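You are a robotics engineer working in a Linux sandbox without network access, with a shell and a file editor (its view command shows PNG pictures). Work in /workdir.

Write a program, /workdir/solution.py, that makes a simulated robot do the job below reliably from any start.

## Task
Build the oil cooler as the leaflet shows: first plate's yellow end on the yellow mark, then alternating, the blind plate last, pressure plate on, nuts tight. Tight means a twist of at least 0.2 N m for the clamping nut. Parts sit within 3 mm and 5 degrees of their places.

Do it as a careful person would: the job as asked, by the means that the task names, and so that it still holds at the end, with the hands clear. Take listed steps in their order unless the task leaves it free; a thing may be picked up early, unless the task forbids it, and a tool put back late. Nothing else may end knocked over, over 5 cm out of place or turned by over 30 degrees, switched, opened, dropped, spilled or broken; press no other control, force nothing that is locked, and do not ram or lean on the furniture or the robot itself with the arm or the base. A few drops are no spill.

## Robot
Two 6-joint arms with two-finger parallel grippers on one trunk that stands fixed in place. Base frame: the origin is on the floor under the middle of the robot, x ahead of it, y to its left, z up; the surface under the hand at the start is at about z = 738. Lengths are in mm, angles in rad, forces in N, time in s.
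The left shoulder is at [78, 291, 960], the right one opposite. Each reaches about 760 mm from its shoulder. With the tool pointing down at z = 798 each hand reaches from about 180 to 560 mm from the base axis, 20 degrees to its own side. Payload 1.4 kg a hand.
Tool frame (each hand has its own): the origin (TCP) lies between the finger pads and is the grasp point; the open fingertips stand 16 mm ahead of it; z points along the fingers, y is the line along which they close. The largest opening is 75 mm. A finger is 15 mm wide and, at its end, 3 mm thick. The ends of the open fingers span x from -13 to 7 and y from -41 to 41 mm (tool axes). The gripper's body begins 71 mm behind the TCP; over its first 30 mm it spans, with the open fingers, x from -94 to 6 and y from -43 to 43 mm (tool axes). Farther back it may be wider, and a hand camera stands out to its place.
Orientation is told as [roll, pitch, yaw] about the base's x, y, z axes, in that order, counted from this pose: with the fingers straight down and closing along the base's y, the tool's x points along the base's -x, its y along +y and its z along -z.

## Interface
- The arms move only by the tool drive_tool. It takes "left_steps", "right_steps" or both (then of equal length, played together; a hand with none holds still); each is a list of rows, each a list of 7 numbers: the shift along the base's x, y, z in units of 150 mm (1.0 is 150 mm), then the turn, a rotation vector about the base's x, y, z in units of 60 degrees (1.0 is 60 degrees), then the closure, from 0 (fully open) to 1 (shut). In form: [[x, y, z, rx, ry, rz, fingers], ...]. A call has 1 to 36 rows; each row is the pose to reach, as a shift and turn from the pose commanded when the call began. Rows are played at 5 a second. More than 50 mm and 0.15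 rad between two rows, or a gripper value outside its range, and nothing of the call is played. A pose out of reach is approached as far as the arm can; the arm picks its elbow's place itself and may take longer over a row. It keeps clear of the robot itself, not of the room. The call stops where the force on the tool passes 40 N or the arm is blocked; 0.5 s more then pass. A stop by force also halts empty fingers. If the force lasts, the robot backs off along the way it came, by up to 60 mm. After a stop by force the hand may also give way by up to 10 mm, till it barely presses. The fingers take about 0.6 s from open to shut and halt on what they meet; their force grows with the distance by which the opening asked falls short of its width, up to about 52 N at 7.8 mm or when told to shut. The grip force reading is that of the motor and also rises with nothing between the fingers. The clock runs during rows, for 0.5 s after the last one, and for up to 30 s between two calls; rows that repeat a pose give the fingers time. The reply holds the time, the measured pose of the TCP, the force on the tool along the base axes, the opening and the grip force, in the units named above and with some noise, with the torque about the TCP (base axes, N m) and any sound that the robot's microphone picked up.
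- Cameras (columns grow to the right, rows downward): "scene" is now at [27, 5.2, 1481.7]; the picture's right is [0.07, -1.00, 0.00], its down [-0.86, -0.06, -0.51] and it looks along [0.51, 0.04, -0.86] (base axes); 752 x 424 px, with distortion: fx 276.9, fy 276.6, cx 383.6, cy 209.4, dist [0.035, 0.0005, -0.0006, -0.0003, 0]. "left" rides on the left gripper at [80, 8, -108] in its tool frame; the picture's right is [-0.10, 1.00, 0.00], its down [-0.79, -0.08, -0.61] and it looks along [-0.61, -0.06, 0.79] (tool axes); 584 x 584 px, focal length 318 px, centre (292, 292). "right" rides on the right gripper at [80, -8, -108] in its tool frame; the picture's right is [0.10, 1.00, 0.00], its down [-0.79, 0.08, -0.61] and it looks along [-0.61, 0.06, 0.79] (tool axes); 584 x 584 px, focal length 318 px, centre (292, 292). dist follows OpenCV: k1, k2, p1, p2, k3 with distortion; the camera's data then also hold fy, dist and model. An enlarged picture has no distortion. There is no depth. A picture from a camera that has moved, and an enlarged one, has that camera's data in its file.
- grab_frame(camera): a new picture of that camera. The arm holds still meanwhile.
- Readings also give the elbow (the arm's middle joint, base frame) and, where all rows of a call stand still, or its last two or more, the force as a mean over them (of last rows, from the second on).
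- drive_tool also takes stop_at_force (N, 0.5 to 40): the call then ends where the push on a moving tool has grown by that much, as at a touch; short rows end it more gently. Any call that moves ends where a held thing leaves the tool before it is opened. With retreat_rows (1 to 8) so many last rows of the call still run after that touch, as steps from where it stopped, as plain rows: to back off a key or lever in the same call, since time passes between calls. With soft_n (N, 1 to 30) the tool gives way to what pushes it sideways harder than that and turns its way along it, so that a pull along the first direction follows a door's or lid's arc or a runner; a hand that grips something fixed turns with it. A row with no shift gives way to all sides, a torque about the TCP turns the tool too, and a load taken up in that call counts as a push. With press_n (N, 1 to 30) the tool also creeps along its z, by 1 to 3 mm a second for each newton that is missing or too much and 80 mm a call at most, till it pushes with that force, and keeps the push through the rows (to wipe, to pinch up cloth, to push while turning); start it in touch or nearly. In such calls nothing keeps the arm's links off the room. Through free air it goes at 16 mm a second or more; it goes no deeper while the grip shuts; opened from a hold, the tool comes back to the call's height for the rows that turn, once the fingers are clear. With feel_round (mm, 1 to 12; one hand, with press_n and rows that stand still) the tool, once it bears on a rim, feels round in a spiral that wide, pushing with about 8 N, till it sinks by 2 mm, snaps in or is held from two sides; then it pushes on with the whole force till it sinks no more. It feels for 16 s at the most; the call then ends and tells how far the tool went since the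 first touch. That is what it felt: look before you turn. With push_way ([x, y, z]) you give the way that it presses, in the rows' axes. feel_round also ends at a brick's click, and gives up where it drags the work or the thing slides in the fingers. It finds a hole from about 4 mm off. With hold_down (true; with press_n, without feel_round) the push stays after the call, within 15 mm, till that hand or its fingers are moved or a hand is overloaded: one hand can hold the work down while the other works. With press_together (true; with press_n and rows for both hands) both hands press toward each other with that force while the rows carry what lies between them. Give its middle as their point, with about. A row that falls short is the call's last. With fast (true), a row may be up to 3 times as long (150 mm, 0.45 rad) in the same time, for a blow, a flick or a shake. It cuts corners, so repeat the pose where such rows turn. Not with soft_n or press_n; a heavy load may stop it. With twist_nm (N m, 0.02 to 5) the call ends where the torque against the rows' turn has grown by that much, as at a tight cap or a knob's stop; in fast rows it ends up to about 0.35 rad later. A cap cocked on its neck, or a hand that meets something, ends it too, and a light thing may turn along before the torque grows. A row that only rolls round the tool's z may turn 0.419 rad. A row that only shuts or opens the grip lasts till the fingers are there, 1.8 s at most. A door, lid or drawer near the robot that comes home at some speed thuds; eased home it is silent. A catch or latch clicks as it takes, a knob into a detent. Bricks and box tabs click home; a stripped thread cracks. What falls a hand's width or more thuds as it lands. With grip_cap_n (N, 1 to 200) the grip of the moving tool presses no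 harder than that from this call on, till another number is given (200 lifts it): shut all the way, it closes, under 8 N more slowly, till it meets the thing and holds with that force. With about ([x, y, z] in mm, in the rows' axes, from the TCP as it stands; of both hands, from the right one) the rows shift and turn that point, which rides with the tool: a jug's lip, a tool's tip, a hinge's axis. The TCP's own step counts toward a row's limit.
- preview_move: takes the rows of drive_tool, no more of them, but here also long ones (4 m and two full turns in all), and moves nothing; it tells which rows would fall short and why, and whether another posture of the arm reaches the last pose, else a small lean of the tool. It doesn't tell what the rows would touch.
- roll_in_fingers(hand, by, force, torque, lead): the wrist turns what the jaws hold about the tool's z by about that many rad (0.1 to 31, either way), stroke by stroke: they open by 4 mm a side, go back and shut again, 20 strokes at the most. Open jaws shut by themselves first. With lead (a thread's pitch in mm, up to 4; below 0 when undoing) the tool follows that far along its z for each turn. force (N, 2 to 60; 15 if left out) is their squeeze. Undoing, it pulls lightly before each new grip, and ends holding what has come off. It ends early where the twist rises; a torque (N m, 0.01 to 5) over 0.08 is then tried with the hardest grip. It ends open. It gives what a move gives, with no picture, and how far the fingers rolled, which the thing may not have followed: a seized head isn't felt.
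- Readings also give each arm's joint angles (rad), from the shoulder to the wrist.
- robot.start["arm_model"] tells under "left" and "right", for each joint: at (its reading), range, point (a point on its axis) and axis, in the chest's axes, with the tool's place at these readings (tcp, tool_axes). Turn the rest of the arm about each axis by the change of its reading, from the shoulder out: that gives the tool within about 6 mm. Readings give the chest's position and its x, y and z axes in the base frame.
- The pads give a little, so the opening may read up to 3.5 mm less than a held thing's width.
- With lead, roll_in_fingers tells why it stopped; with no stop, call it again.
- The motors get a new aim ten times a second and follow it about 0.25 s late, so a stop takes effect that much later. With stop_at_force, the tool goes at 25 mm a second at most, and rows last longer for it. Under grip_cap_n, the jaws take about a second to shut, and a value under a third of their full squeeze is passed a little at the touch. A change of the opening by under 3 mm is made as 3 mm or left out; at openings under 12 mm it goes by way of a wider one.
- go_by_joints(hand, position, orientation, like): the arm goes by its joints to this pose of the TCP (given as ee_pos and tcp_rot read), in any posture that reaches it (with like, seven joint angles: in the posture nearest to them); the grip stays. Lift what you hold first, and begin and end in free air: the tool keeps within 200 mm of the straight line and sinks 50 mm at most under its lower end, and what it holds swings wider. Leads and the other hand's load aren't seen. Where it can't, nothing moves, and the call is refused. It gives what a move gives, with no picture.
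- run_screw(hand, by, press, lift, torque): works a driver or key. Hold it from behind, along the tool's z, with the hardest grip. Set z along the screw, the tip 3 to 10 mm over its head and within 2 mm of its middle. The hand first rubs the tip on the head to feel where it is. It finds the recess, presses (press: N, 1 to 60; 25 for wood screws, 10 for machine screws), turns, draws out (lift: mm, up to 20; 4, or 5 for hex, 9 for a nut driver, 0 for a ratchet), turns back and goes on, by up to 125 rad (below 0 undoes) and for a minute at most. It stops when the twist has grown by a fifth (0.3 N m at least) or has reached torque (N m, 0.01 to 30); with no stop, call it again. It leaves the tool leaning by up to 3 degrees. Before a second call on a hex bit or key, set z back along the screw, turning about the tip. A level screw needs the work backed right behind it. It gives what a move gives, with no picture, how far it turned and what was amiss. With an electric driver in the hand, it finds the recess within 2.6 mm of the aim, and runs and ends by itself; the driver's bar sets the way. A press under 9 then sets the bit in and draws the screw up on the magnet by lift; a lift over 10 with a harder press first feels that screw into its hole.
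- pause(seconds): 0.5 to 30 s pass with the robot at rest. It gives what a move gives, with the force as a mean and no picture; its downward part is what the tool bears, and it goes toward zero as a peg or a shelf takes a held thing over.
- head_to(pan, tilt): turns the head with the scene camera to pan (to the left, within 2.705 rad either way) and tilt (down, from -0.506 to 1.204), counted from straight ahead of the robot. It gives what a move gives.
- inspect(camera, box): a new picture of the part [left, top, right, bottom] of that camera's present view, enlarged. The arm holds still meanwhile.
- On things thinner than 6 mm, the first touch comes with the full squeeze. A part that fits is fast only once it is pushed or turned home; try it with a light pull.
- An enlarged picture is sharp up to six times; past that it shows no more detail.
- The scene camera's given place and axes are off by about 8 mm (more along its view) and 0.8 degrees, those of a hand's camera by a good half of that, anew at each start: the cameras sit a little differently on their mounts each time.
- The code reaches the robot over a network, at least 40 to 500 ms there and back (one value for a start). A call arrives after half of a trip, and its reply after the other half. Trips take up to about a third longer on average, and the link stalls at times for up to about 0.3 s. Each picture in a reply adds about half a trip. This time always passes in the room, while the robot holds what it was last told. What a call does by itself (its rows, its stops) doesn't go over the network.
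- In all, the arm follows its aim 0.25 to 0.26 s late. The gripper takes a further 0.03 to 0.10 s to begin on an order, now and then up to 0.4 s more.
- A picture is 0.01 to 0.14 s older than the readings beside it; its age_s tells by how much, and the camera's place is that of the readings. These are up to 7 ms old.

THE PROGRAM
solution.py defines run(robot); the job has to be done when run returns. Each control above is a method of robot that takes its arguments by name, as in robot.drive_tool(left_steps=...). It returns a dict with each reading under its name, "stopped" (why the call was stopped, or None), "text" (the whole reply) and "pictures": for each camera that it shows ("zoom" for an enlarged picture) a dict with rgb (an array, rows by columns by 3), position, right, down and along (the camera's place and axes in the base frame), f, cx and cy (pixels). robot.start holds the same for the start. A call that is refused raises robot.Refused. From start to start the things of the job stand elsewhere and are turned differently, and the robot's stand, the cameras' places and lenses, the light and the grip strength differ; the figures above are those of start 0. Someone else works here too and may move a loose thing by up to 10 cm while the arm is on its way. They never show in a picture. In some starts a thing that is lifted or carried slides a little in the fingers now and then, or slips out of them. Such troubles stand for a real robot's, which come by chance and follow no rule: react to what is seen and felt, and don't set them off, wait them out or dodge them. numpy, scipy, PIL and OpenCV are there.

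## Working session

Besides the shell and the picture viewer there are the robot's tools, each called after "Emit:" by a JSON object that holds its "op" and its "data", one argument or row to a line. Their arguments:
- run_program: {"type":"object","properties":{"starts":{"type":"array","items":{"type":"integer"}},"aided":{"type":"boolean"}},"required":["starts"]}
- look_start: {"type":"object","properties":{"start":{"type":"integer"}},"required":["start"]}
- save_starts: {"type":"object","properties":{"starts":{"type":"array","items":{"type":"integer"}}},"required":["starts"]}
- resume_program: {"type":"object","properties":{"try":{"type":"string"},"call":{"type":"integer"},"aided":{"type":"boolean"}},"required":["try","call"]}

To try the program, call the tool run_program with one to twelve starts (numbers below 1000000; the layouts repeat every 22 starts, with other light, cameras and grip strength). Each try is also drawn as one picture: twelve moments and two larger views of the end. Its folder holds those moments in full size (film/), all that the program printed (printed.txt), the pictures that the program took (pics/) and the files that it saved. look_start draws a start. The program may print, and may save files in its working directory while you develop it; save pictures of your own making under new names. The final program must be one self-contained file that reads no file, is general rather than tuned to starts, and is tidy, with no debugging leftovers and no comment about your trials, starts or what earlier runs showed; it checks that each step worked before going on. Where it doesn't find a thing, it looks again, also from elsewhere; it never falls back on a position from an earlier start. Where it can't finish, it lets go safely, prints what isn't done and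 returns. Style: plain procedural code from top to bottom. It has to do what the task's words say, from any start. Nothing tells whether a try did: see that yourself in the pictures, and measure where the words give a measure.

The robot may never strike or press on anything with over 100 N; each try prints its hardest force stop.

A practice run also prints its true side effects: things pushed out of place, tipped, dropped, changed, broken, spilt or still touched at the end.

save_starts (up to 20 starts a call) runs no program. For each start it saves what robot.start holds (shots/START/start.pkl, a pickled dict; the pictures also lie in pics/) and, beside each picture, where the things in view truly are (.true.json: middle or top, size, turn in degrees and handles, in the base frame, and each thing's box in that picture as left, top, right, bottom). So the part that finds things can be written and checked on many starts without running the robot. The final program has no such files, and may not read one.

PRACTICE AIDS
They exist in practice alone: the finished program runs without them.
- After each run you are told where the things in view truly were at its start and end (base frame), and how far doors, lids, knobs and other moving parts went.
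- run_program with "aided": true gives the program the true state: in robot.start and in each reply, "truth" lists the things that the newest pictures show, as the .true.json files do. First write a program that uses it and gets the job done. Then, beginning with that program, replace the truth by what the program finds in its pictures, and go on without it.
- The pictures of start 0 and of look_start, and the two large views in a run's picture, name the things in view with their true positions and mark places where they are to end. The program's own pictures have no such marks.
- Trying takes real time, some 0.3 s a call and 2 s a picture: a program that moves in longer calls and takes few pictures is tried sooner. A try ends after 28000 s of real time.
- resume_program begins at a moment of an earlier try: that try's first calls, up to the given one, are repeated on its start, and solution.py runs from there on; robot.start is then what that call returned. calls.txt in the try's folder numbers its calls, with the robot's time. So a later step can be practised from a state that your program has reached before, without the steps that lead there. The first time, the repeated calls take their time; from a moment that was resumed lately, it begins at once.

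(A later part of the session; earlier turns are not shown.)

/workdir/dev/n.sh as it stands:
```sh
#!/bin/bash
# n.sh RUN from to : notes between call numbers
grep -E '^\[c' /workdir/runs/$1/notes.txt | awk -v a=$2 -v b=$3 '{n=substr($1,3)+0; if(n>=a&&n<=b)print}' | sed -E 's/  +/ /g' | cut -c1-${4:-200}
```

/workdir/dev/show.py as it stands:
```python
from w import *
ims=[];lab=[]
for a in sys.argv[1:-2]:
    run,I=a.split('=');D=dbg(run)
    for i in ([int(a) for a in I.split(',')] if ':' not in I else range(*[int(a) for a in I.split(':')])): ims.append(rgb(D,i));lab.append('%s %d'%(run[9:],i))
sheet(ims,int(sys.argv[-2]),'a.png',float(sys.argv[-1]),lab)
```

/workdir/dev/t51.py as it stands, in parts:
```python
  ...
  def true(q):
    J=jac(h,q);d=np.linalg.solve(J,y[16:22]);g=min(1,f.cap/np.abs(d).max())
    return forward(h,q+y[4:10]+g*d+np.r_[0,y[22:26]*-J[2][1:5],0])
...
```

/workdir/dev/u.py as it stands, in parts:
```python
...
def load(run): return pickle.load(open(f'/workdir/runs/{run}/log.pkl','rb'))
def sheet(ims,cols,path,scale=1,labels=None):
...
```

View /workdir/runs/041_start201/clutter.png

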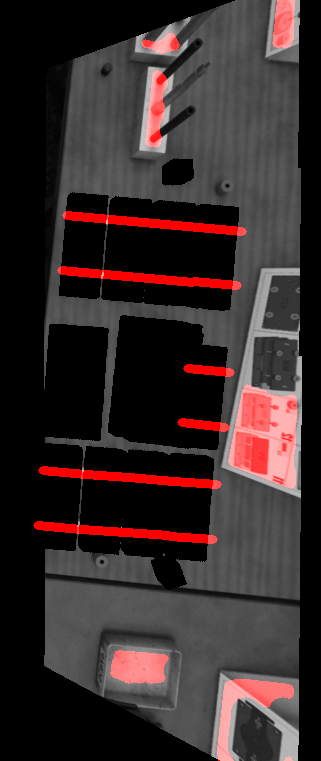

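```bash
cd /workdir && dev/n.sh 041_start201 0 65 130 | grep -E 'sighting' | head -24; cd dev; python show.py 041_start201=21,22,23,24,25,151 2 0.8; sed -n '/^def prepare/,/^def project/p' ../src/b_vision.py | head -60; sed -n '/^def from_above/,$p' ../src/b_vision.py
```

```text
[c49 p26 185s] sighting [390. 504.73 739.02] [389.23 504.27 756.65 -0.2 -0.15 90.35] 0.53
[c50 p27 204s] sighting [530. 531.73 739.02] [ 528.69 529.73 757.26 0.07 -0.08 -116.65] 0.66
[c51 p28 207s] sighting [ 549. -293.27 739.02] [ 550.12 -293.12 753.73 -0.09 0.11 -0. ] 0.93
[c52 p29 225s] sighting [ 646. -261.27 739.02] [ 644.99 -261.38 755.82 -0.24 0.24 -87.22] 0.45
[c53 p30 243s] sighting [727. 147.73 739.02] [731.46 140.89 757. -0.67 46.28 1.71] 0.64
[c54 p31 253s] sighting [659. 100.73 739.02] [670.76 107.19 756.41 -0.58 41.51 20.7 ] 0.12
[c55 p32 260s] sighting [642. 150.73 739.02] [627.6 149.78 747.73 179.48 46.37 -0.09] 0.17
[c56 p33 266s] sighting [538. 692.73 739.02] [548.04 704.28 756.55 1.73 42.9 2.9 ] 0.30
[c57 p34 271s] sighting [407. 667.73 739.02] [ 415.47 657.7 748.13 -177.8 45.67 100.42] 0.37
[c58 p35 277s] sighting [385. 495.73 739.02] [389.45 504.56 756.2 0.02 0.04 98.14] 0.63
[c59 p36 282s] sighting [522. 523.73 739.02] [528.92 530.02 756.84 -0.05 0.09 -18.11] 0.66
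[c60 p37 289s] sighting [618. 428.73 739.02] [600.36 415.88 746.75 177.53 47.77 -0.38] 0.13
[c61 p38 295s] sighting [ 295. -187.27 739.02] [ 289.5 -200.8 750.41 173.82 70.28 0.1 ] 0.39
[c62 p39 300s] sighting [ 635. -258.27 739.02] [ 644.62 -261.11 756.56 0.38 0.22 -114.97] 0.44
[c63 p40 307s] sighting [ 300. -228.27 739.02] [ 291.74 -220.37 750.14 174.69 70.16 0.87] 0.36
[c64 p41 312s] sighting [ 320. -416.27 739.02] [ 312.22 -410.77 750.37 173.1 70.37 -0.26] 0.28
[c65 p42 318s] sighting [ 675. -201.27 739.02] [ 657.25 -192.68 747.17 176.02 50.62 -0.67] 0.15
def prepare(picture, T):
    """A picture taken from the pose T, with a mask of the pixels that can be used."""
    free = np.zeros(picture["rgb"].shape[:2], np.uint8)
    free[2:-2, 2:-2] = 1
    return dict(picture, pose=T, free=free, image=cv2.GaussianBlur(picture["rgb"].astype(np.float32), (0, 0), 0.6))


def mask_out(pic, T, points):
    """The picture without what a convex body at T hides."""
    hull = cv2.convexHull(np.clip(project(pic, T, points), -5000, 5000).round().astype(np.int32))
    free = cv2.fillConvexPoly(pic["free"].copy(), hull, 0)
    return dict(pic, free=cv2.polylines(free, [hull], True, 0, 6))


def mask_gripper(pic, tool, opening):
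    for s in (1, -1):
        for part in ([(6, 0, TIP), (6, 2, TIP), (-5, 0, TIP), (-12, 0, 6), (6, 6, -14), (-27, 0, -14)],
                     [(6, 6, -14), (6, 0, -14), (-27, 0, -14), (6, 27, -56), (6, 0, -56), (-60, 0, -50)]):
            pic = mask_out(pic, tool, [(x, s * (opening / 2 + y), z) for x, y, z in part])
    return mask_out(pic, tool, corners((-94, -68, -110), (10, 68, -54)))


def visible_edges(model, eye):
    rows = [model["edges"]]
    for x, y, profile in model["posts"]:
        side = unit(np.array([y - eye[1], eye[0] - x]))
        rows += [stroke([(*((x, y) + s * radius * side), z) for radius, z in profile], ANY, step=3) for s in (1, -1)]
    edges = np.vstack(rows)
    for box in model["boxes"]:
        ray = unit(eye - edges[:, :3]) + 1e-9
        near, far = np.sort([(corner - edges[:, :3]) / ray for corner in np.array(box)], axis=0)
        edges = edges[far.min(1) < np.maximum(near.max(1), 0)]
    return edges


def match(pic, model, T, reach):
    """For the samples of a model at T (camera frame): place, normal, nearest fitting edge pixel and its weight."""
    eye = inv(T)[:3, 3]
    edges = visible_edges(model, eye)
    at = pixels(pic, apply(T, edges[:, :3]))
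    seen = sample(pic["free"], at[None])[0] > 0
    if seen.sum() < max(20, 0.2 * len(edges)):
        return None
    edges, at = edges[seen], at[seen]
    points, way, kind = edges[:, :3], edges[:, 3:6], edges[:, 6]
    outward = np.cross(way, [0, 0, 1.0])
    along = pixels(pic, apply(T, points + way)) - at
    normal = unit(along)[:, ::-1] * [-1, 1]
    width = np.abs(np.sum((pixels(pic, apply(T, points + outward)) - at) * normal, 1))
    across = np.where(kind == LINE, np.maximum(1.7 * width + 0.3, 1.3), 1.0)[:, None, None] * normal[:, None]
    steps = np.arange(-reach - 0.5, reach + 0.6, 0.5)
    line = at[:, None] + steps[:, None] * normal[:, None]
    inner, middle, outer = [sum(sample(pic["image"], row + j * along[:, None]) for j in (-0.7, 0, 0.7)) / 3
                            for row in (line - across, line, line + across)]
    change = inner - outer
    bluer = change[..., 2] - change[..., 0]
    walled = ((edges[:, 7] > 0) & (np.sum(outward * unit(eye - points), 1) > 0.08))[:, None]
    contrast = np.choose(kind.astype(int)[:, None], [
        np.where(walled, change[..., 2], bluer), np.where(walled, change[..., 0], -bluer),
        np.minimum(inner.max(2), outer.max(2)) - middle.max(2), -change.mean(2), norm(change, axis=2) / 1.7])
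def from_above(pic, T, half, scale):
    """The picture laid onto the plane z = 0 of T, rows along y and columns along x, and which of it is in view."""
    x, y = np.meshgrid(*[np.arange(-int(h / scale), int(h / scale) + 1) * scale for h in half])
    at = project(pic, T, np.dstack([x, y, 0 * x]))
    blur = 0.4 * scale * pic["f"] / norm(T[:3, 3] - pic["pose"][:3, 3])
    return sample(cv2.GaussianBlur(pic["image"], (0, 0), blur), at), sample(pic["free"], at)


def peaks(score, scale, count, apart):
    """The highest separate cells of a map from above, and their shifts from its middle."""
    score, found = score.astype(np.float32), []
    while len(found) < count and score.max() > 0:
        row, col = np.unravel_index(score.argmax(), score.shape)
        found.append(((row, col), [(col - score.shape[1] // 2) * scale, (row - score.shape[0] // 2) * scale, 0]))
        cv2.circle(score, (int(col), int(row)), int(apart / scale), 0, -1)
    return found


def search(pic, model, T, radius, turns, count=1, scale=1.5):
    """The likeliest poses of a flat part in the plane of T, within radius (x, y) of it and at the given turns."""
    size = int(125 / scale)
    top, free = from_above(pic, T, np.add(radius, 125), scale)
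    level = cv2.GaussianBlur(top.mean(2), (0, 0), 5) + 15
    gy, gx = np.gradient(cv2.GaussianBlur(top[..., 2] - top[..., 0], (0, 0), 0.7)) / level
    strength = np.hypot(gx, gy) + 0.1
    line = cv2.morphologyEx(top.max(2), cv2.MORPH_BLACKHAT, np.ones((5, 5))) / level
    line = line / (line + 0.3)
    maps = [cv2.GaussianBlur((m * free).astype(np.float32), (0, 0), 1.3)
            for m in (gx / strength, gy / strength, 2 * (line - cv2.GaussianBlur(line, (0, 0), 4)))]
    edges = model["edges"][model["edges"][:, 6] != ANY]
    sign = (edges[:, 6] == BLUE) * 1.0 - (edges[:, 6] == YELLOW)
    scores = []
    for turn in turns:
        points, way = edges[:, :3] @ rz(turn).T, edges[:, 3:6] @ rz(turn).T
        cells = tuple(np.round(points[:, 1::-1] / scale).astype(int).T + size)
        total = 0
        for image, weight in zip(maps, (-way[:, 1] * sign, way[:, 0] * sign, edges[:, 6] == LINE)):
            if weight.any():
                stamp = np.zeros((2 * size + 1, 2 * size + 1), np.float32)
                np.add.at(stamp, cells, weight)
                total = total + cv2.matchTemplate(image, stamp, cv2.TM_CCORR)
        scores.append(total)
    which = np.argmax(scores, 0)
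    return [T @ pose(shift, rz(turns[which[cell]])) for cell, shift in peaks(np.max(scores, 0), scale, count, 30)]


def search_bores(pic, T, radius, count):
    """Places in the plane of T where an even, brass-coloured ring surrounds a black hole."""
    top, free = from_above(pic, T, np.add(radius, 12), 1.0)
    distance = np.hypot(*np.mgrid[-12:13, -12:13])

    def mean(image, low, high):
        band = ((distance >= low) & (distance <= high)).astype(np.float32)
        return cv2.filter2D(image, -1, band / band.sum())

    ring = mean(top, 6.5, 10.5)
    spread = np.sqrt(np.maximum(mean(top ** 2, 6.5, 10.5) - ring ** 2, 0).sum(2))
    score = 0.7 - (mean(top[..., 0], 0, 2.5) + 1.5 * spread + 3) / (ring[..., 0] + 3)
    score *= (ring[..., 2] < 0.75 * ring[..., 0]) & (mean(free.astype(np.float32), 0, 10.5) > 0.9)
    return [T @ pose(shift) for _, shift in peaks(score, 1.0, count, 20)]


def search_brass(pic, T, radius, count):
    """Places in the plane of T of patches as small as a nut that are more strongly coloured than the floor."""
    size = KNURL_RADIUS * pic["f"] / norm(T[:3, 3] - pic["pose"][:3, 3])
    red, _, blue = cv2.split(cv2.GaussianBlur(pic["image"], (0, 0), 0.1 * size))
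    colour = (red - blue) / (red + blue + 10)
    floor, free = from_above(dict(pic, image=colour), T, radius, 1.0)
    level = float(np.percentile(floor[free == free.max()], 65)) - 0.03
    patches = cv2.morphologyEx(np.maximum(colour, level), cv2.MORPH_TOPHAT, np.ones((int(3 * size),) * 2))
    score, _ = from_above(dict(pic, image=cv2.GaussianBlur(patches, (0, 0), 0.55 * size)), T, radius, 1.0)
    summits = score == cv2.dilate(score, np.ones((9, 9)))
    return [T @ pose(shift) for _, shift in peaks((score - 0.045) * summits * free, 1.0, count, 15)]


def brass_within(pic, outlines):
    """How much more brassy the picture is just inside than just outside, along each of several like outlines."""
    rim = outlines[:, cv2.convexHull(np.float32(outlines[0]), returnPoints=False).ravel()]
    inward = 0.12 * (rim.mean(1, keepdims=True) - rim)
    return (sample(pic["traits"], rim + inward) - sample(pic["traits"], rim - inward))[..., 2]


def find_nut(pic, around, radius):
    """A nut that lies as the pose `around` does, within a radius of it: its pose and the quality of the fit.

    Its outline has to follow edges and to enclose brass, since the glints on the knurl make stronger edges still."""
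    if "traits" not in pic:
        logs = np.log(pic["image"] + 15)
        gy, gx = np.gradient(logs, axis=(0, 1))
        slopes = ((gx + 1j * gy) ** 2).sum(2) / ((gx ** 2 + gy ** 2).sum(2) + 0.01) * pic["free"]
        pic["traits"] = cv2.GaussianBlur(np.dstack([slopes.real, slopes.imag, logs[..., 1] - logs[..., 2]]), (0, 0), 1)
    edges, steps = nut_shape(pic, around)["edges"], np.arange(-radius, radius + 0.1, 0.8)
    shifts = np.array(list(itertools.product(steps, steps, (0,))))
    c, s = unit(project(pic, around, edges[:, :3] + edges[:, 3:6]) - project(pic, around, edges[:, :3])).T
    at = project(pic, pose(), apply(around, edges[:, :3]) + shifts[:, None])
    on = sample(pic["traits"], at)
    aligned = on[..., 0] * (s * s - c * c) - on[..., 1] * 2 * c * s
    brassier = np.clip(brass_within(pic, at) / 0.25, -1, 1)
    T = pose(shifts[np.argmax(aligned.mean(1) + brassier.mean(1))]) @ around
    slack = [10, 10, 2] + [0.01] * 3 if abs(around[2, 2]) > 0.99 else [3] * 3 + [0.2] * 3
    for reaches in ((4, 3), (3, 2, 2)):
        T, quality = fit(pic, nut_shape(pic, T), T, slack, reaches)
    return T, quality


def identify_nut(pic, spot):
    """The pose of a nut that rests in any way on a spot of the floor, and how sure it is that this is a nut."""
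    best = None, -1.0
    for tilt in (180, 0, 90, 20, 160, 45, 135, 68, 112):
        for yaw in range(0, 360, 20 if tilt % 180 else 360):
            T, quality = find_nut(pic, resting_nut(spot, rz(yaw * DEG) @ ry(tilt * DEG)), 12)
            brassy = brass_within(pic, project(pic, T, nut_shape(pic, T)["edges"][None, :, :3])) > 0.03
            best = max(best, (T, quality * brassy.mean()), key=lambda nut: nut[1])
            if best[1] > 0.88:
                return best
    return best


def is_blind(pic, T):
    """Whether the plate at T lacks the ports that a channel plate has inside its gasket."""
    port, slack = shape([circle(0, 0, 0, 7.2, ANY, 24)]), (0.7, 0.7, 0.1, 0.001, 0.001, 0.001)
    return all(fit(pic, port, T @ pose([x, 14.5, 0]), slack, (3, 2, 2))[1] < 0.6 for x in (67, -67))


def find_lying(pic, kind, around, radius, turns, count):
    """Plates or covers near the plane of the pose `around`, as (pose, quality)."""
    model, found = SHAPES[kind], []
    for T in search(pic, model, around, radius, turns, count):
        guesses = [along_sight(pic, T, height) for height in (0, 4, -4, -14)]
        flat = best_fit(pic, model, guesses, (20, 20, 6, 0.008, 0.008, 0.1), (8, 5, 3, 2, 2))
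        guesses = [flat[0]] + [T @ pose(R=ry(slope)) for slope in (0, 0.15, -0.15)] if flat[1] < 0.85 else []
        leaning = best_fit(pic, model, guesses, (20, 20, 15, 0.2, 0.2, 0.1), (12, 8, 8, 5, 3, 2, 2))
        found.append(leaning if leaning[1] > flat[1] + 0.07 else flat)
    return found
```

View /workdir/dev/a.png

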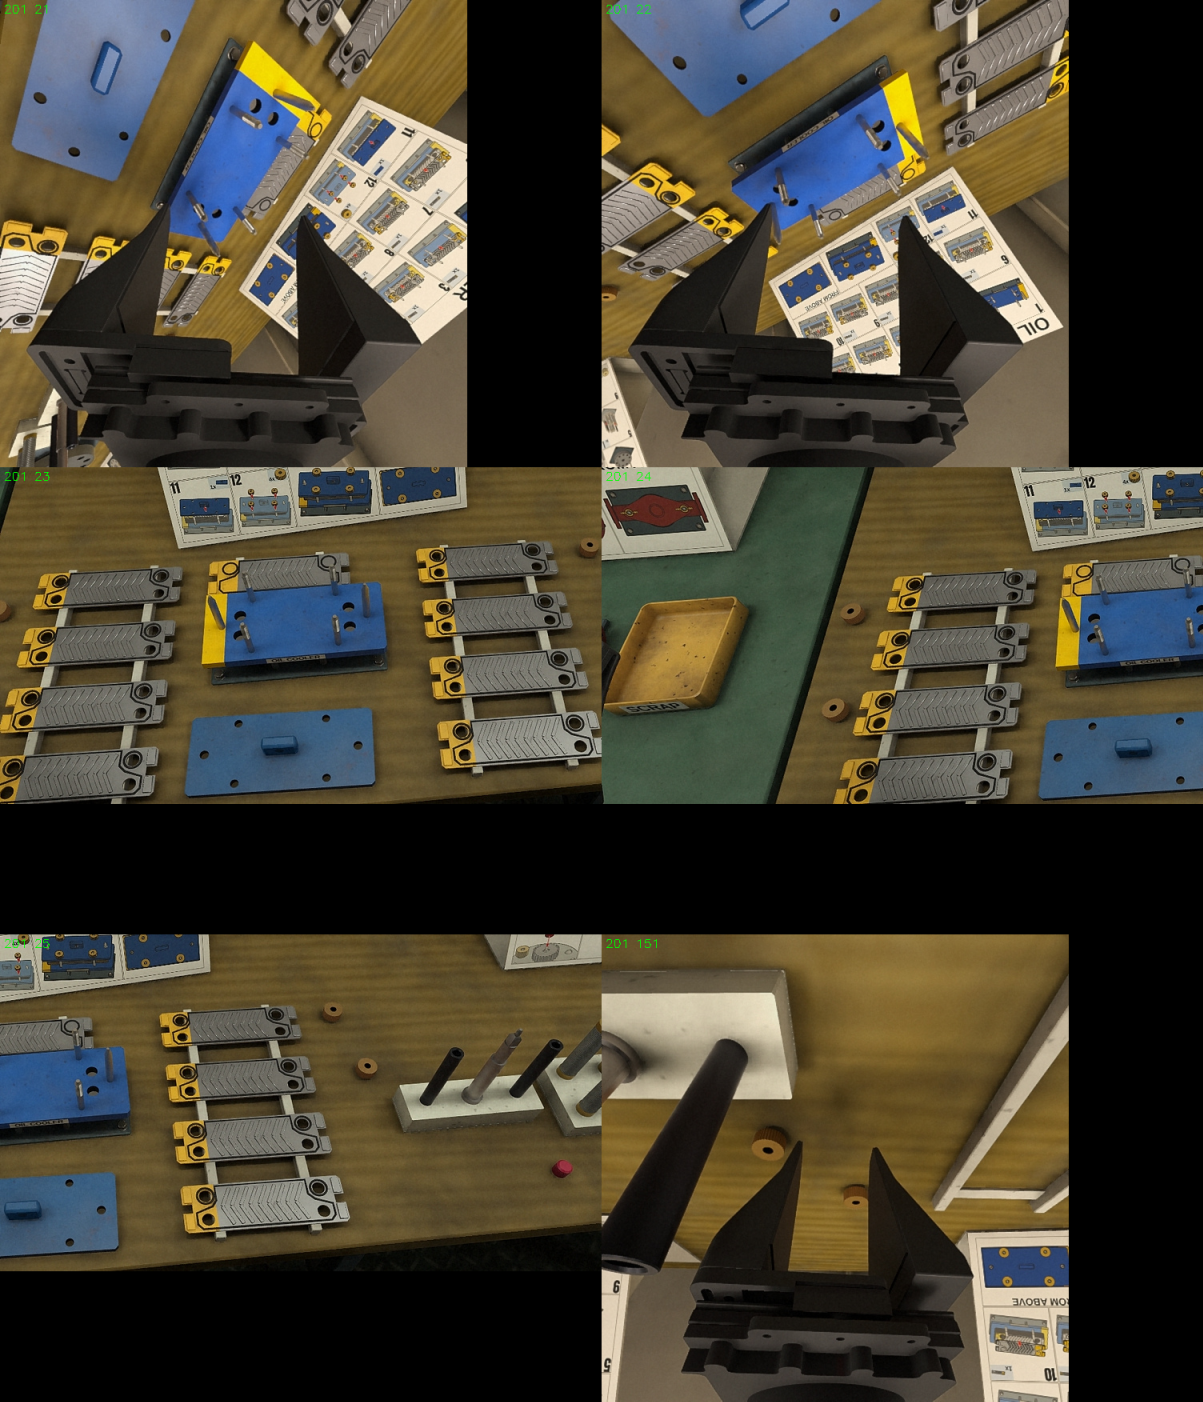

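```bash
cd /workdir && ls shots | tr '\n' ' '; ls shots/1 shots/1/pics; python -c "
import json;t=json.load(open('shots/1/pics/000_scene.true.json'));print(type(t), str(t)[:500])"; cat dev/u.py dev/surveyset.py dev/nutset.py; grep -n "def nut_shape" -A22 src/b_vision.py
```

```text
0 1 10 11 12 13 14 15 16 17 18 19 2 3 4 5 6 7 8 9 shots/1:
pics
start.pkl

shots/1/pics:
000_left.json
000_left.png
000_left.true.json
000_right.json
000_right.png
000_right.true.json
000_scene.json
000_scene.png
000_scene.true.json
<class 'dict'> {'time_s': 0.0, 'things': [{'name': 'channel plate', 'centre': [407.0, 267.0, 760.0], 'size': [190.0, 58.0, 4.0], 'yaw': -94.0, 'tilt': 0, 'foot_top_z': [758.0, 762.0], 'box': [278, 213, 340, 235]}, {'name': 'channel plate', 'centre': [495.0, 260.0, 760.0], 'size': [190.0, 58.0, 4.0], 'yaw': -94.0, 'tilt': 0, 'foot_top_z': [758.0, 762.0], 'box': [287, 191, 346, 212]}, {'name': 'channel plate', 'centre': [583.0, 253.0, 760.0], 'size': [190.0, 58.0, 4.0], 'yaw': -94.0, 'tilt': 0, 'foot_top_z': [75
import pickle,cv2,numpy as np
def load(run): return pickle.load(open(f'/workdir/runs/{run}/log.pkl','rb'))
def sheet(ims,cols,path,scale=1,labels=None):
    h=max(i.shape[0] for i in ims);w=max(i.shape[1] for i in ims)
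    rows=(len(ims)+cols-1)//cols
    g=np.zeros((rows*h,cols*w,3),np.uint8)
    for k,i in enumerate(ims):
        i=np.ascontiguousarray(i).copy()
        if i.ndim==2:i=np.dstack([i]*3)
        if labels is not None: cv2.putText(i,str(labels[k]),(4,16),0,0.5/min(1,scale*1.3),(0,255,0),1)
        g[k//cols*h:k//cols*h+i.shape[0],k%cols*w:k%cols*w+i.shape[1]]=i
    if scale!=1:g=cv2.resize(g,None,fx=scale,fy=scale,interpolation=cv2.INTER_AREA if scale<1 else cv2.INTER_CUBIC)
    cv2.imwrite(path,g[:,:,::-1])
from k import *
def camT(p): return pose(p['position'],Rotation.from_matrix(np.stack([p['right'],p['down'],p['along']],1)).as_matrix())
def px(p,P): return P[...,:2]/P[...,2:]*p['f']+[p['cx']-.5,p['cy']-.5]
def tf(T,X): return np.asarray(X,float)@T[:3,:3].T+T[:3,3]
def orthoview(p,Tco,xr,yr,s,z=0,grid=10,gamma=1):
    xs=np.arange(xr[0]*s,xr[1]*s+1)/s;ys=np.arange(yr[1]*s,yr[0]*s-1,-1)/s
    X,Y=np.meshgrid(xs,ys);U=px(p,tf(Tco,np.dstack([X,Y,X*0+z]))).astype(np.float32)
    im=cv2.remap(p['rgb'],U[...,0],U[...,1],cv2.INTER_CUBIC)
    im=(255*(im/255)**gamma).astype(np.uint8)
    if grid:
        for x in range(int(np.ceil(xr[0]/grid))*grid,xr[1]+1,grid):
            for y in range(int(np.ceil(yr[0]/grid))*grid,yr[1]+1,grid):
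                cv2.drawMarker(im,(int((x-xr[0])*s),int((yr[1]-y)*s)),(255,0,0),cv2.MARKER_CROSS,4)
                if x==int(np.ceil(xr[0]/grid))*grid: cv2.putText(im,str(y),(2,int((yr[1]-y)*s)+4),0,.35,(0,255,0))
            cv2.putText(im,str(x),(int((x-xr[0])*s)-8,10),0,.35,(0,255,0))
    return im
# collects whole surveys (3 scene pictures + hand views) that show a fallen nut
exec(open('w.py').read())
S=[]
for d in sorted(glob.glob('/workdir/runs/03*')):
    run=d.split('/')[-1]
    try: D=dbg(run)
    except Exception as e: continue
    P=D['pics'];W=D['world'];seen=set();i=0
    if 'table' not in W: continue
    while i<len(P)-3:
        if all(p['cam']=='scene' and 700<p['f']<900 for p in P[i:i+3]) and i>3:
            nuts={}
            for p in P[i:i+3]:
                for t in p['truth'] or []:
                    if 'clamping nut' in t['name']: nuts[tuple(t['centre'])]=t['tilt']
            hand=[p['cam'] for p in P[i+3:i+7]]==['left','left','right','right'] and run>='035'
            key=(tuple(sorted((c[0]//8,c[1]//8) for c,t in nuts.items() if t>20)),hand)
            if key not in seen:
                seen.add(key)
                pics=[hpic(D,j) for j in range(i,i+(7 if hand else 3))]
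                pics=[dict({k:v for k,v in p.items() if k not in('image','truth')},rgb=P[i+j]['rgb'],free=cv2.imencode('.png',p['free'])[1]) for j,p in enumerate(pics)]
                cover=any('pressure' in t['name'] and t['centre'][2]>W['base'][2,3] for p in P[i:i+3] for t in p['truth'] or [])
                S.append(dict(run=run,i=i,pics=pics,nuts=nuts,base=W['base'],table=W['table'],cover=cover,clutter=[np.uint8(m) if np.ndim(m)==2 else m for m in W['clutter']]))
            i+=3
        else: i+=1
pickle.dump(S,open('surveys.pkl','wb'))
print(len(S),sum(len(s['pics'])>3 for s in S),sum(t>20 for s in S for t in s['nuts'].values()))
# collects survey sightings (picture, spot, truth) from runs
from w import *
import re
def arr(s): return np.array(s.split(),float)
S=[]
for d in sorted(sum([glob.glob('/workdir/runs/%s*'%r) for r in sys.argv[2:]],[])):
    run=d.split('/')[-1]
    try: N=open(d+'/notes.txt').read();D=dbg(run)
    except Exception as e: continue
    seen=[]
    for p,spot,T,q in re.findall(r' p(\d+) \d+s\] sighting \[(.*?)\] \[(.*?)\] ([\d.]+)',N):
        p=int(p);spot=arr(spot);P=D['pics'][p]
        if P['cam']!='scene' or not P['truth']: continue
        pic=hpic(D,p)
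        if norm(project(pic,pose(),spot)-[376,212])>100: continue
        nuts=[t for t in P['truth'] if 'clamping nut' in t['name'] and norm(np.array(t['centre'][:2])-spot[:2])<34]
        t=min(nuts,key=lambda t:norm(np.array(t['centre'][:2])-spot[:2])) if nuts else None
        tilt=t['tilt'] if t else None
        if any(norm(spot-s)<15 and tilt==tt for s,tt in seen): continue
        seen.append((spot,tilt))
        S.append(dict(run=run,p=p,P={k:v for k,v in P.items() if k!='truth'},pose=pic['pose'],spot=spot,truth=t,q=float(q)))
pickle.dump(S,open(sys.argv[1],'wb'))
from collections import Counter
print(Counter(s['truth'] and s['truth']['tilt'] for s in S))
69:def nut_shape(pic, T):
70-    """A nut at T as this picture shows it: the outlines of its knurl and collar, and the face that is in view."""
71-    eye, edges = apply(inv(T), pic["pose"][:3, 3]), []
72-    for radius, end in ((KNURL_RADIUS, 0), (COLLAR_RADIUS, -NUT_HEIGHT)):
73-        rims = np.vstack([circle(0, 0, z, radius, ANY, int(3 * radius))[:, :3] for z in (end, -KNURL_HEIGHT)])
74-        hull = cv2.convexHull(np.float32(project(pic, T, rims)), returnPoints=False).ravel()
75-        edges.append(stroke(rims[np.r_[hull, hull[0]]], ANY, step=2))
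76-    if eye[2] > -KNURL_HEIGHT:
77-        collar = edges[1][:, :3]
78-        passing = collar - (eye - collar) * (KNURL_HEIGHT + collar[:, 2:]) / (eye - collar)[:, 2:]
79-        edges[1] = edges[1][norm(passing[:, :2], axis=1) > KNURL_RADIUS + 2]
80-    if abs(unit(eye)[2]) > 0.2:
81-        way, face, mouth = (1, 0, 0) if eye[2] > 0 else (-1, -KNURL_HEIGHT, 1 - NUT_HEIGHT)
82-        rim = circle(0, 0, face, KNURL_RADIUS, ANY, 38)
83-        edges += [rim[rim[:, :2] @ unit(eye[:2]) > 2], circle(0, 0, mouth, 4.2, DARK, 24, way)]
84-    return shape(edges)
85-
86-
87-def finger_shape(opening):
88-    """The outline of both fingers as their own camera sees it, in the tool's frame."""
89-    rim = [(-31, 0, -22.3), (-25, 0, -12.3), (-18, 0, -2.3), (-10, 0, 7.7), (-3, 0, 14), (7, 0, 14), (7, 1.7, 14),
90-           (7, 6, -12.3), (7, 17.5, -42.3)]
91-    return shape([stroke([(x, s * (opening / 2 + y), z) for x, y, z in rim][::-s], DARK, step=1.5) for s in (1, -1)])
```

Emit:
{"op": "save_starts", "data": {
  "starts": [308,309,310,311,312,313,314,315,316,317,318,319,320,321,322,323,324,325,326,327]
}}

```text
shots/308: start.pkl, pics/000_scene.true.json, pics/000_right.true.json, pics/000_left.true.json
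shots/309: start.pkl, pics/000_scene.true.json, pics/000_right.true.json, pics/000_left.true.json
shots/310: start.pkl, pics/000_scene.true.json, pics/000_right.true.json, pics/000_left.true.json
shots/311: start.pkl, pics/000_scene.true.json, pics/000_right.true.json, pics/000_left.true.json
shots/312: start.pkl, pics/000_scene.true.json, pics/000_right.true.json, pics/000_left.true.json
shots/313: start.pkl, pics/000_scene.true.json, pics/000_right.true.json, pics/000_left.true.json
shots/314: start.pkl, pics/000_scene.true.json, pics/000_right.true.json, pics/000_left.true.json
shots/315: start.pkl, pics/000_scene.true.json, pics/000_right.true.json, pics/000_left.true.json
shots/316: start.pkl, pics/000_scene.true.json, pics/000_right.true.json, pics/000_left.true.json
shots/317: start.pkl, pics/000_scene.true.json, pics/000_right.true.json, pics/000_left.true.json
shots/318: start.pkl, pics/000_scene.true.json, pics/000_right.true.json, pics/000_left.true.json
shots/319: start.pkl, pics/000_scene.true.json, pics/000_right.true.json, pics/000_left.true.json
shots/320: start.pkl, pics/000_scene.true.json, pics/000_right.true.json, pics/000_left.true.json
shots/321: start.pkl, pics/000_scene.true.json, pics/000_right.true.json, pics/000_left.true.json
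shots/322: start.pkl, pics/000_scene.true.json, pics/000_right.true.json, pics/000_left.true.json
shots/323: start.pkl, pics/000_scene.true.json, pics/000_right.true.json, pics/000_left.true.json
shots/324: start.pkl, pics/000_scene.true.json, pics/000_right.true.json, pics/000_left.true.json
shots/325: start.pkl, pics/000_scene.true.json, pics/000_right.true.json, pics/000_left.true.json
shots/326: start.pkl, pics/000_scene.true.json, pics/000_right.true.json, pics/000_left.true.json
shots/327: start.pkl, pics/000_scene.true.json, pics/000_right.true.json, pics/000_left.true.json
```

```bash
cd /workdir/dev && cat > t101.py <<'EOF'
from w import *
import json,os
ims=[];lab=[];rows=[]
def chroma(c): l=np.log(np.asarray(c,float)+15);return np.stack([l[...,0]-l[...,1],l[...,1]-l[...,2]],-1)
S=sorted([int(s) for s in os.listdir('../shots')],key=lambda s:(s%22,s))
for s in S:
    im=cv2.imread('../shots/%d/pics/000_scene.png'%s)[...,::-1];th=json.load(open('../shots/%d/pics/000_scene.true.json'%s))['things']
    B=[t['box'] for t in th if 'clamping nut' in t['name']]
    if not B: continue
    def crop(b,r):
        x,y=(b[0]+b[2])//2,(b[1]+b[3])//2;return im[max(0,y-r):y+r,max(0,x-r):x+r]
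    b=max(B,key=lambda b:np.percentile(crop(b,10).sum(2),10))
    floor=np.median(crop(b,10).reshape(-1,3),0)
    ims.append(cv2.resize(crop(b,14),(112,112),interpolation=cv2.INTER_CUBIC));lab.append('%d'%(s));rows.append((s,*floor,*chroma(floor)))
R=np.array(rows);pickle.dump(R,open('floors.pkl','wb'))
n=int(sys.argv[1]) if len(sys.argv)>1 else 10
sheet(ims,n,'a.png',1 if n<13 else .6,lab)
EOF
python t101.py
```

```text
Traceback (most recent call last):
  File "/workdir/dev/t101.py", line 8, in <module>
    B=[t['box'] for t in th if 'clamping nut' in t['name']]
       ~^^^^^^^
KeyError: 'box'
```

View /workdir/dev/a.png

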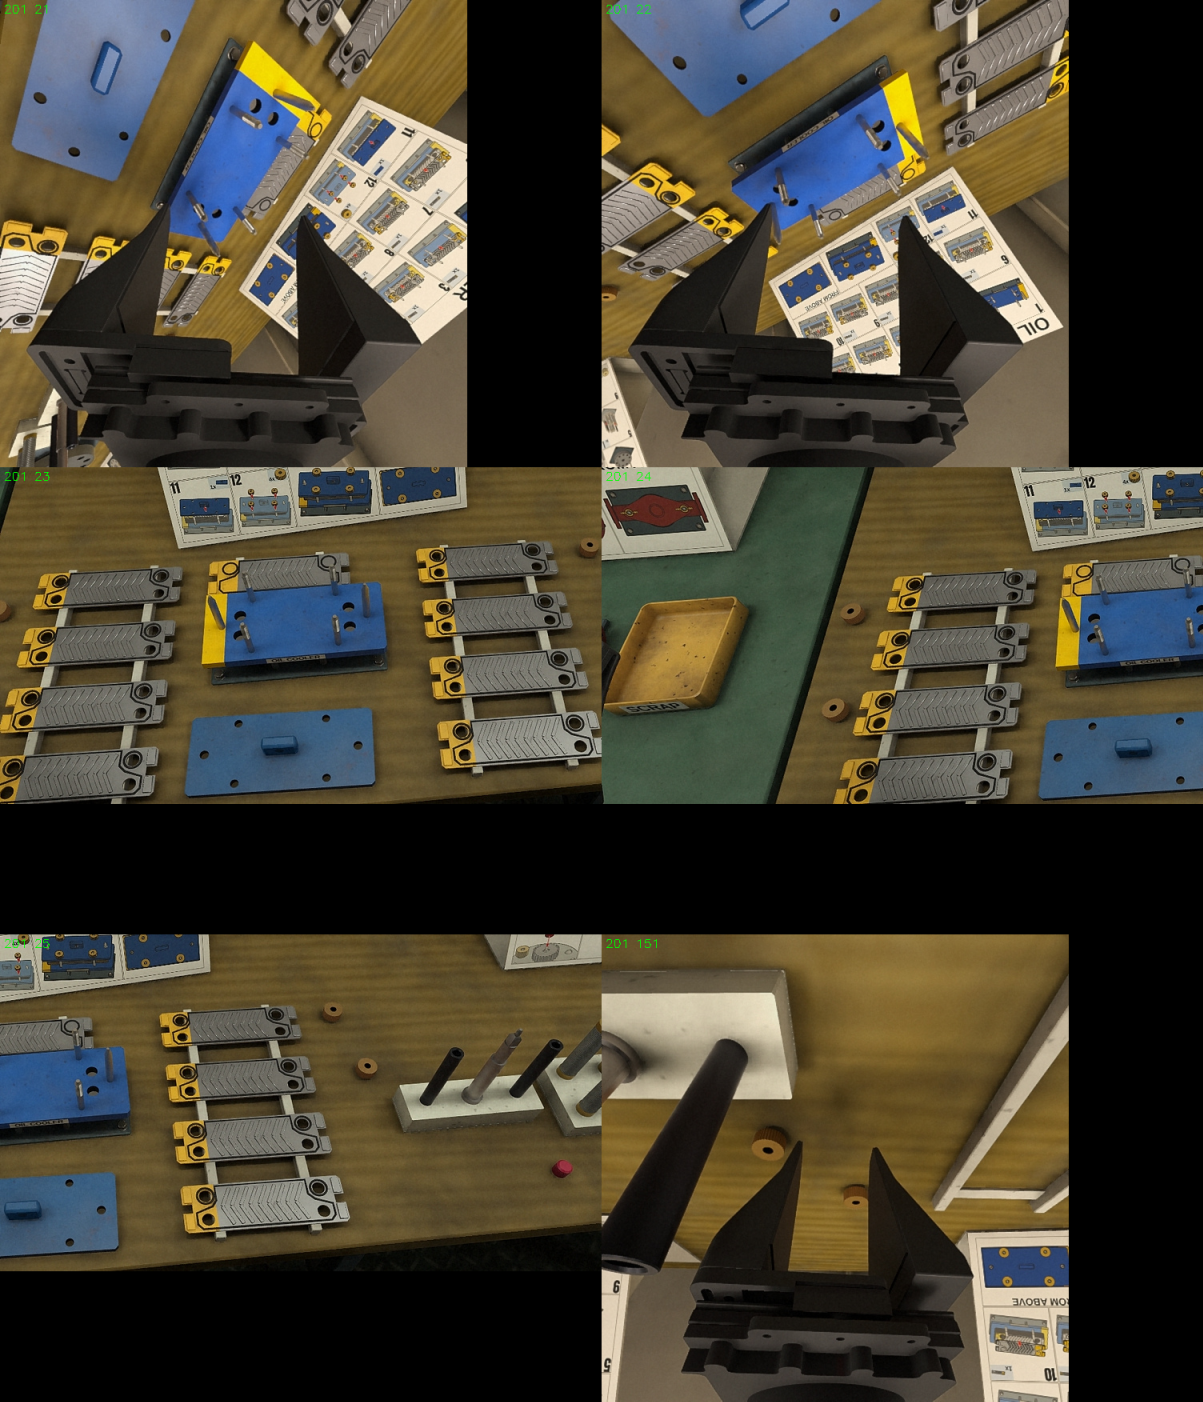

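Emit:
{"op": "save_starts", "data": {
  "starts": [330,331,332,333,334,335,336,337,338,339,340,341,342,343,344,345,346,347,348,349]
}}

```text
shots/330: start.pkl, pics/000_scene.true.json, pics/000_right.true.json, pics/000_left.true.json
shots/331: start.pkl, pics/000_scene.true.json, pics/000_right.true.json, pics/000_left.true.json
shots/332: start.pkl, pics/000_scene.true.json, pics/000_right.true.json, pics/000_left.true.json
shots/333: start.pkl, pics/000_scene.true.json, pics/000_right.true.json, pics/000_left.true.json
shots/334: start.pkl, pics/000_scene.true.json, pics/000_right.true.json, pics/000_left.true.json
shots/335: start.pkl, pics/000_scene.true.json, pics/000_right.true.json, pics/000_left.true.json
shots/336: start.pkl, pics/000_scene.true.json, pics/000_right.true.json, pics/000_left.true.json
shots/337: start.pkl, pics/000_scene.true.json, pics/000_right.true.json, pics/000_left.true.json
shots/338: start.pkl, pics/000_scene.true.json, pics/000_right.true.json, pics/000_left.true.json
shots/339: start.pkl, pics/000_scene.true.json, pics/000_right.true.json, pics/000_left.true.json
shots/340: start.pkl, pics/000_scene.true.json, pics/000_right.true.json, pics/000_left.true.json
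shots/341: start.pkl, pics/000_scene.true.json, pics/000_right.true.json, pics/000_left.true.json
shots/342: start.pkl, pics/000_scene.true.json, pics/000_right.true.json, pics/000_left.true.json
shots/343: start.pkl, pics/000_scene.true.json, pics/000_right.true.json, pics/000_left.true.json
shots/344: start.pkl, pics/000_scene.true.json, pics/000_right.true.json, pics/000_left.true.json
shots/345: start.pkl, pics/000_scene.true.json, pics/000_right.true.json, pics/000_left.true.json
shots/346: start.pkl, pics/000_scene.true.json, pics/000_right.true.json, pics/000_left.true.json
shots/347: start.pkl, pics/000_scene.true.json, pics/000_right.true.json, pics/000_left.true.json
shots/348: start.pkl, pics/000_scene.true.json, pics/000_right.true.json, pics/000_left.true.json
shots/349: start.pkl, pics/000_scene.true.json, pics/000_right.true.json, pics/000_left.true.json
```

Emit:
{"op": "save_starts", "data": {
  "starts": [352,353,354,355,356,357,358,359,360,361,362,363,364,365,366,367,368,369,370,201]
}}

```text
shots/352: start.pkl, pics/000_scene.true.json, pics/000_right.true.json, pics/000_left.true.json
shots/353: start.pkl, pics/000_scene.true.json, pics/000_right.true.json, pics/000_left.true.json
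shots/354: start.pkl, pics/000_scene.true.json, pics/000_right.true.json, pics/000_left.true.json
shots/355: start.pkl, pics/000_scene.true.json, pics/000_right.true.json, pics/000_left.true.json
shots/356: start.pkl, pics/000_scene.true.json, pics/000_right.true.json, pics/000_left.true.json
shots/357: start.pkl, pics/000_scene.true.json, pics/000_right.true.json, pics/000_left.true.json
shots/358: start.pkl, pics/000_scene.true.json, pics/000_right.true.json, pics/000_left.true.json
shots/359: start.pkl, pics/000_scene.true.json, pics/000_right.true.json, pics/000_left.true.json
shots/360: start.pkl, pics/000_scene.true.json, pics/000_right.true.json, pics/000_left.true.json
shots/361: start.pkl, pics/000_scene.true.json, pics/000_right.true.json, pics/000_left.true.json
shots/362: start.pkl, pics/000_scene.true.json, pics/000_right.true.json, pics/000_left.true.json
shots/363: start.pkl, pics/000_scene.true.json, pics/000_right.true.json, pics/000_left.true.json
shots/364: start.pkl, pics/000_scene.true.json, pics/000_right.true.json, pics/000_left.true.json
shots/365: start.pkl, pics/000_scene.true.json, pics/000_right.true.json, pics/000_left.true.json
shots/366: start.pkl, pics/000_scene.true.json, pics/000_right.true.json, pics/000_left.true.json
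shots/367: start.pkl, pics/000_scene.true.json, pics/000_right.true.json, pics/000_left.true.json
shots/368: start.pkl, pics/000_scene.true.json, pics/000_right.true.json, pics/000_left.true.json
shots/369: start.pkl, pics/000_scene.true.json, pics/000_right.true.json, pics/000_left.true.json
shots/370: start.pkl, pics/000_scene.true.json, pics/000_right.true.json, pics/000_left.true.json
shots/201: start.pkl, pics/000_scene.true.json, pics/000_right.true.json, pics/000_left.true.json
```

```bash
cd /workdir/dev && sed -i "s/if 'clamping nut' in t\['name'\]\]/if 'clamping nut' in t['name'] and 'box' in t]/" t101.py && python t101.py 12 && echo ok
```

```text
ok
```

View /workdir/dev/a.png

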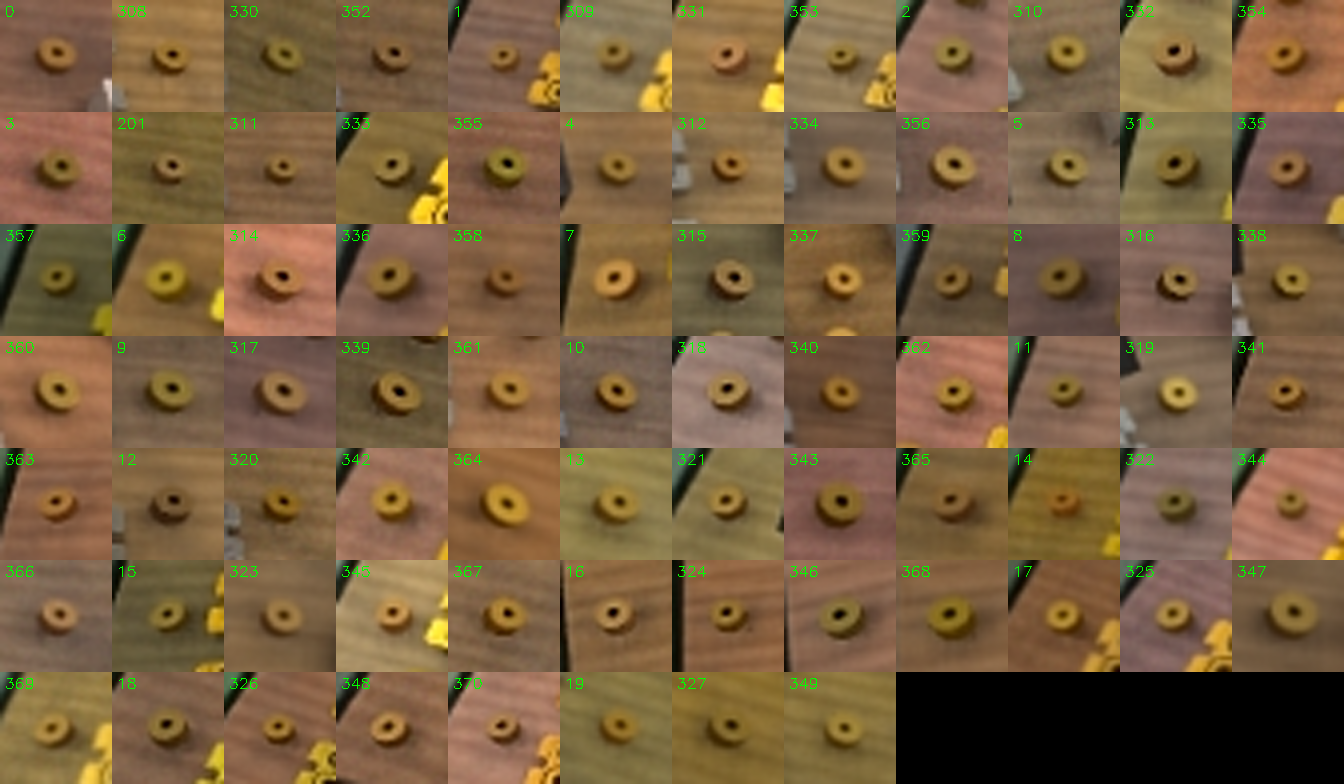

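```bash
cd /workdir/dev && python -c "
import pickle,numpy as np;np.set_printoptions(suppress=True,precision=2,linewidth=200);R=pickle.load(open('floors.pkl','rb'));print(np.percentile(R[:,1:],[0,10,50,90,100],axis=0));print(R[np.argsort(-R[:,5])[:10]]);print(R[np.argsort(-R[:,5]-R[:,4])[:10],0]);print(R[np.argsort(R[:,2])[[0,1,2,-3,-2,-1]]])"
```

```text
[[ 87.    76.    39.     0.07   0.08]
 [112.3   86.9   53.9    0.14   0.17]
 [126.5   97.    67.     0.23   0.31]
 [151.1  115.3   86.05   0.32   0.5 ]
 [174.   137.   108.     0.37   0.74]]
[[ 14.   125.    98.    39.     0.21   0.74]
 [327.   128.   102.    45.5    0.2    0.66]
 [349.   129.   109.    57.     0.15   0.54]
 [  6.   130.    98.    52.     0.25   0.52]
 [201.   113.    94.    50.     0.16   0.52]
 [333.   126.   102.    55.     0.19   0.51]
 [369.   141.   118.    65.     0.16   0.51]
 [364.   145.    99.    54.     0.34   0.5 ]
 [ 13.   138.   121.    67.5    0.12   0.5 ]
 [ 19.   125.   109.5   61.     0.12   0.49]]
[ 14. 327. 364.   6.  17. 354. 337.   7. 360. 333.]
[[340.   106.    76.    54.     0.28   0.28]
 [  8.    99.    77.    64.     0.21   0.15]
 [359.    97.    78.    54.     0.19   0.3 ]
 [318.   148.5  122.   108.     0.18   0.11]
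 [332.   148.   126.    78.     0.14   0.42]
 [345.   163.   137.    92.     0.16   0.35]]
```

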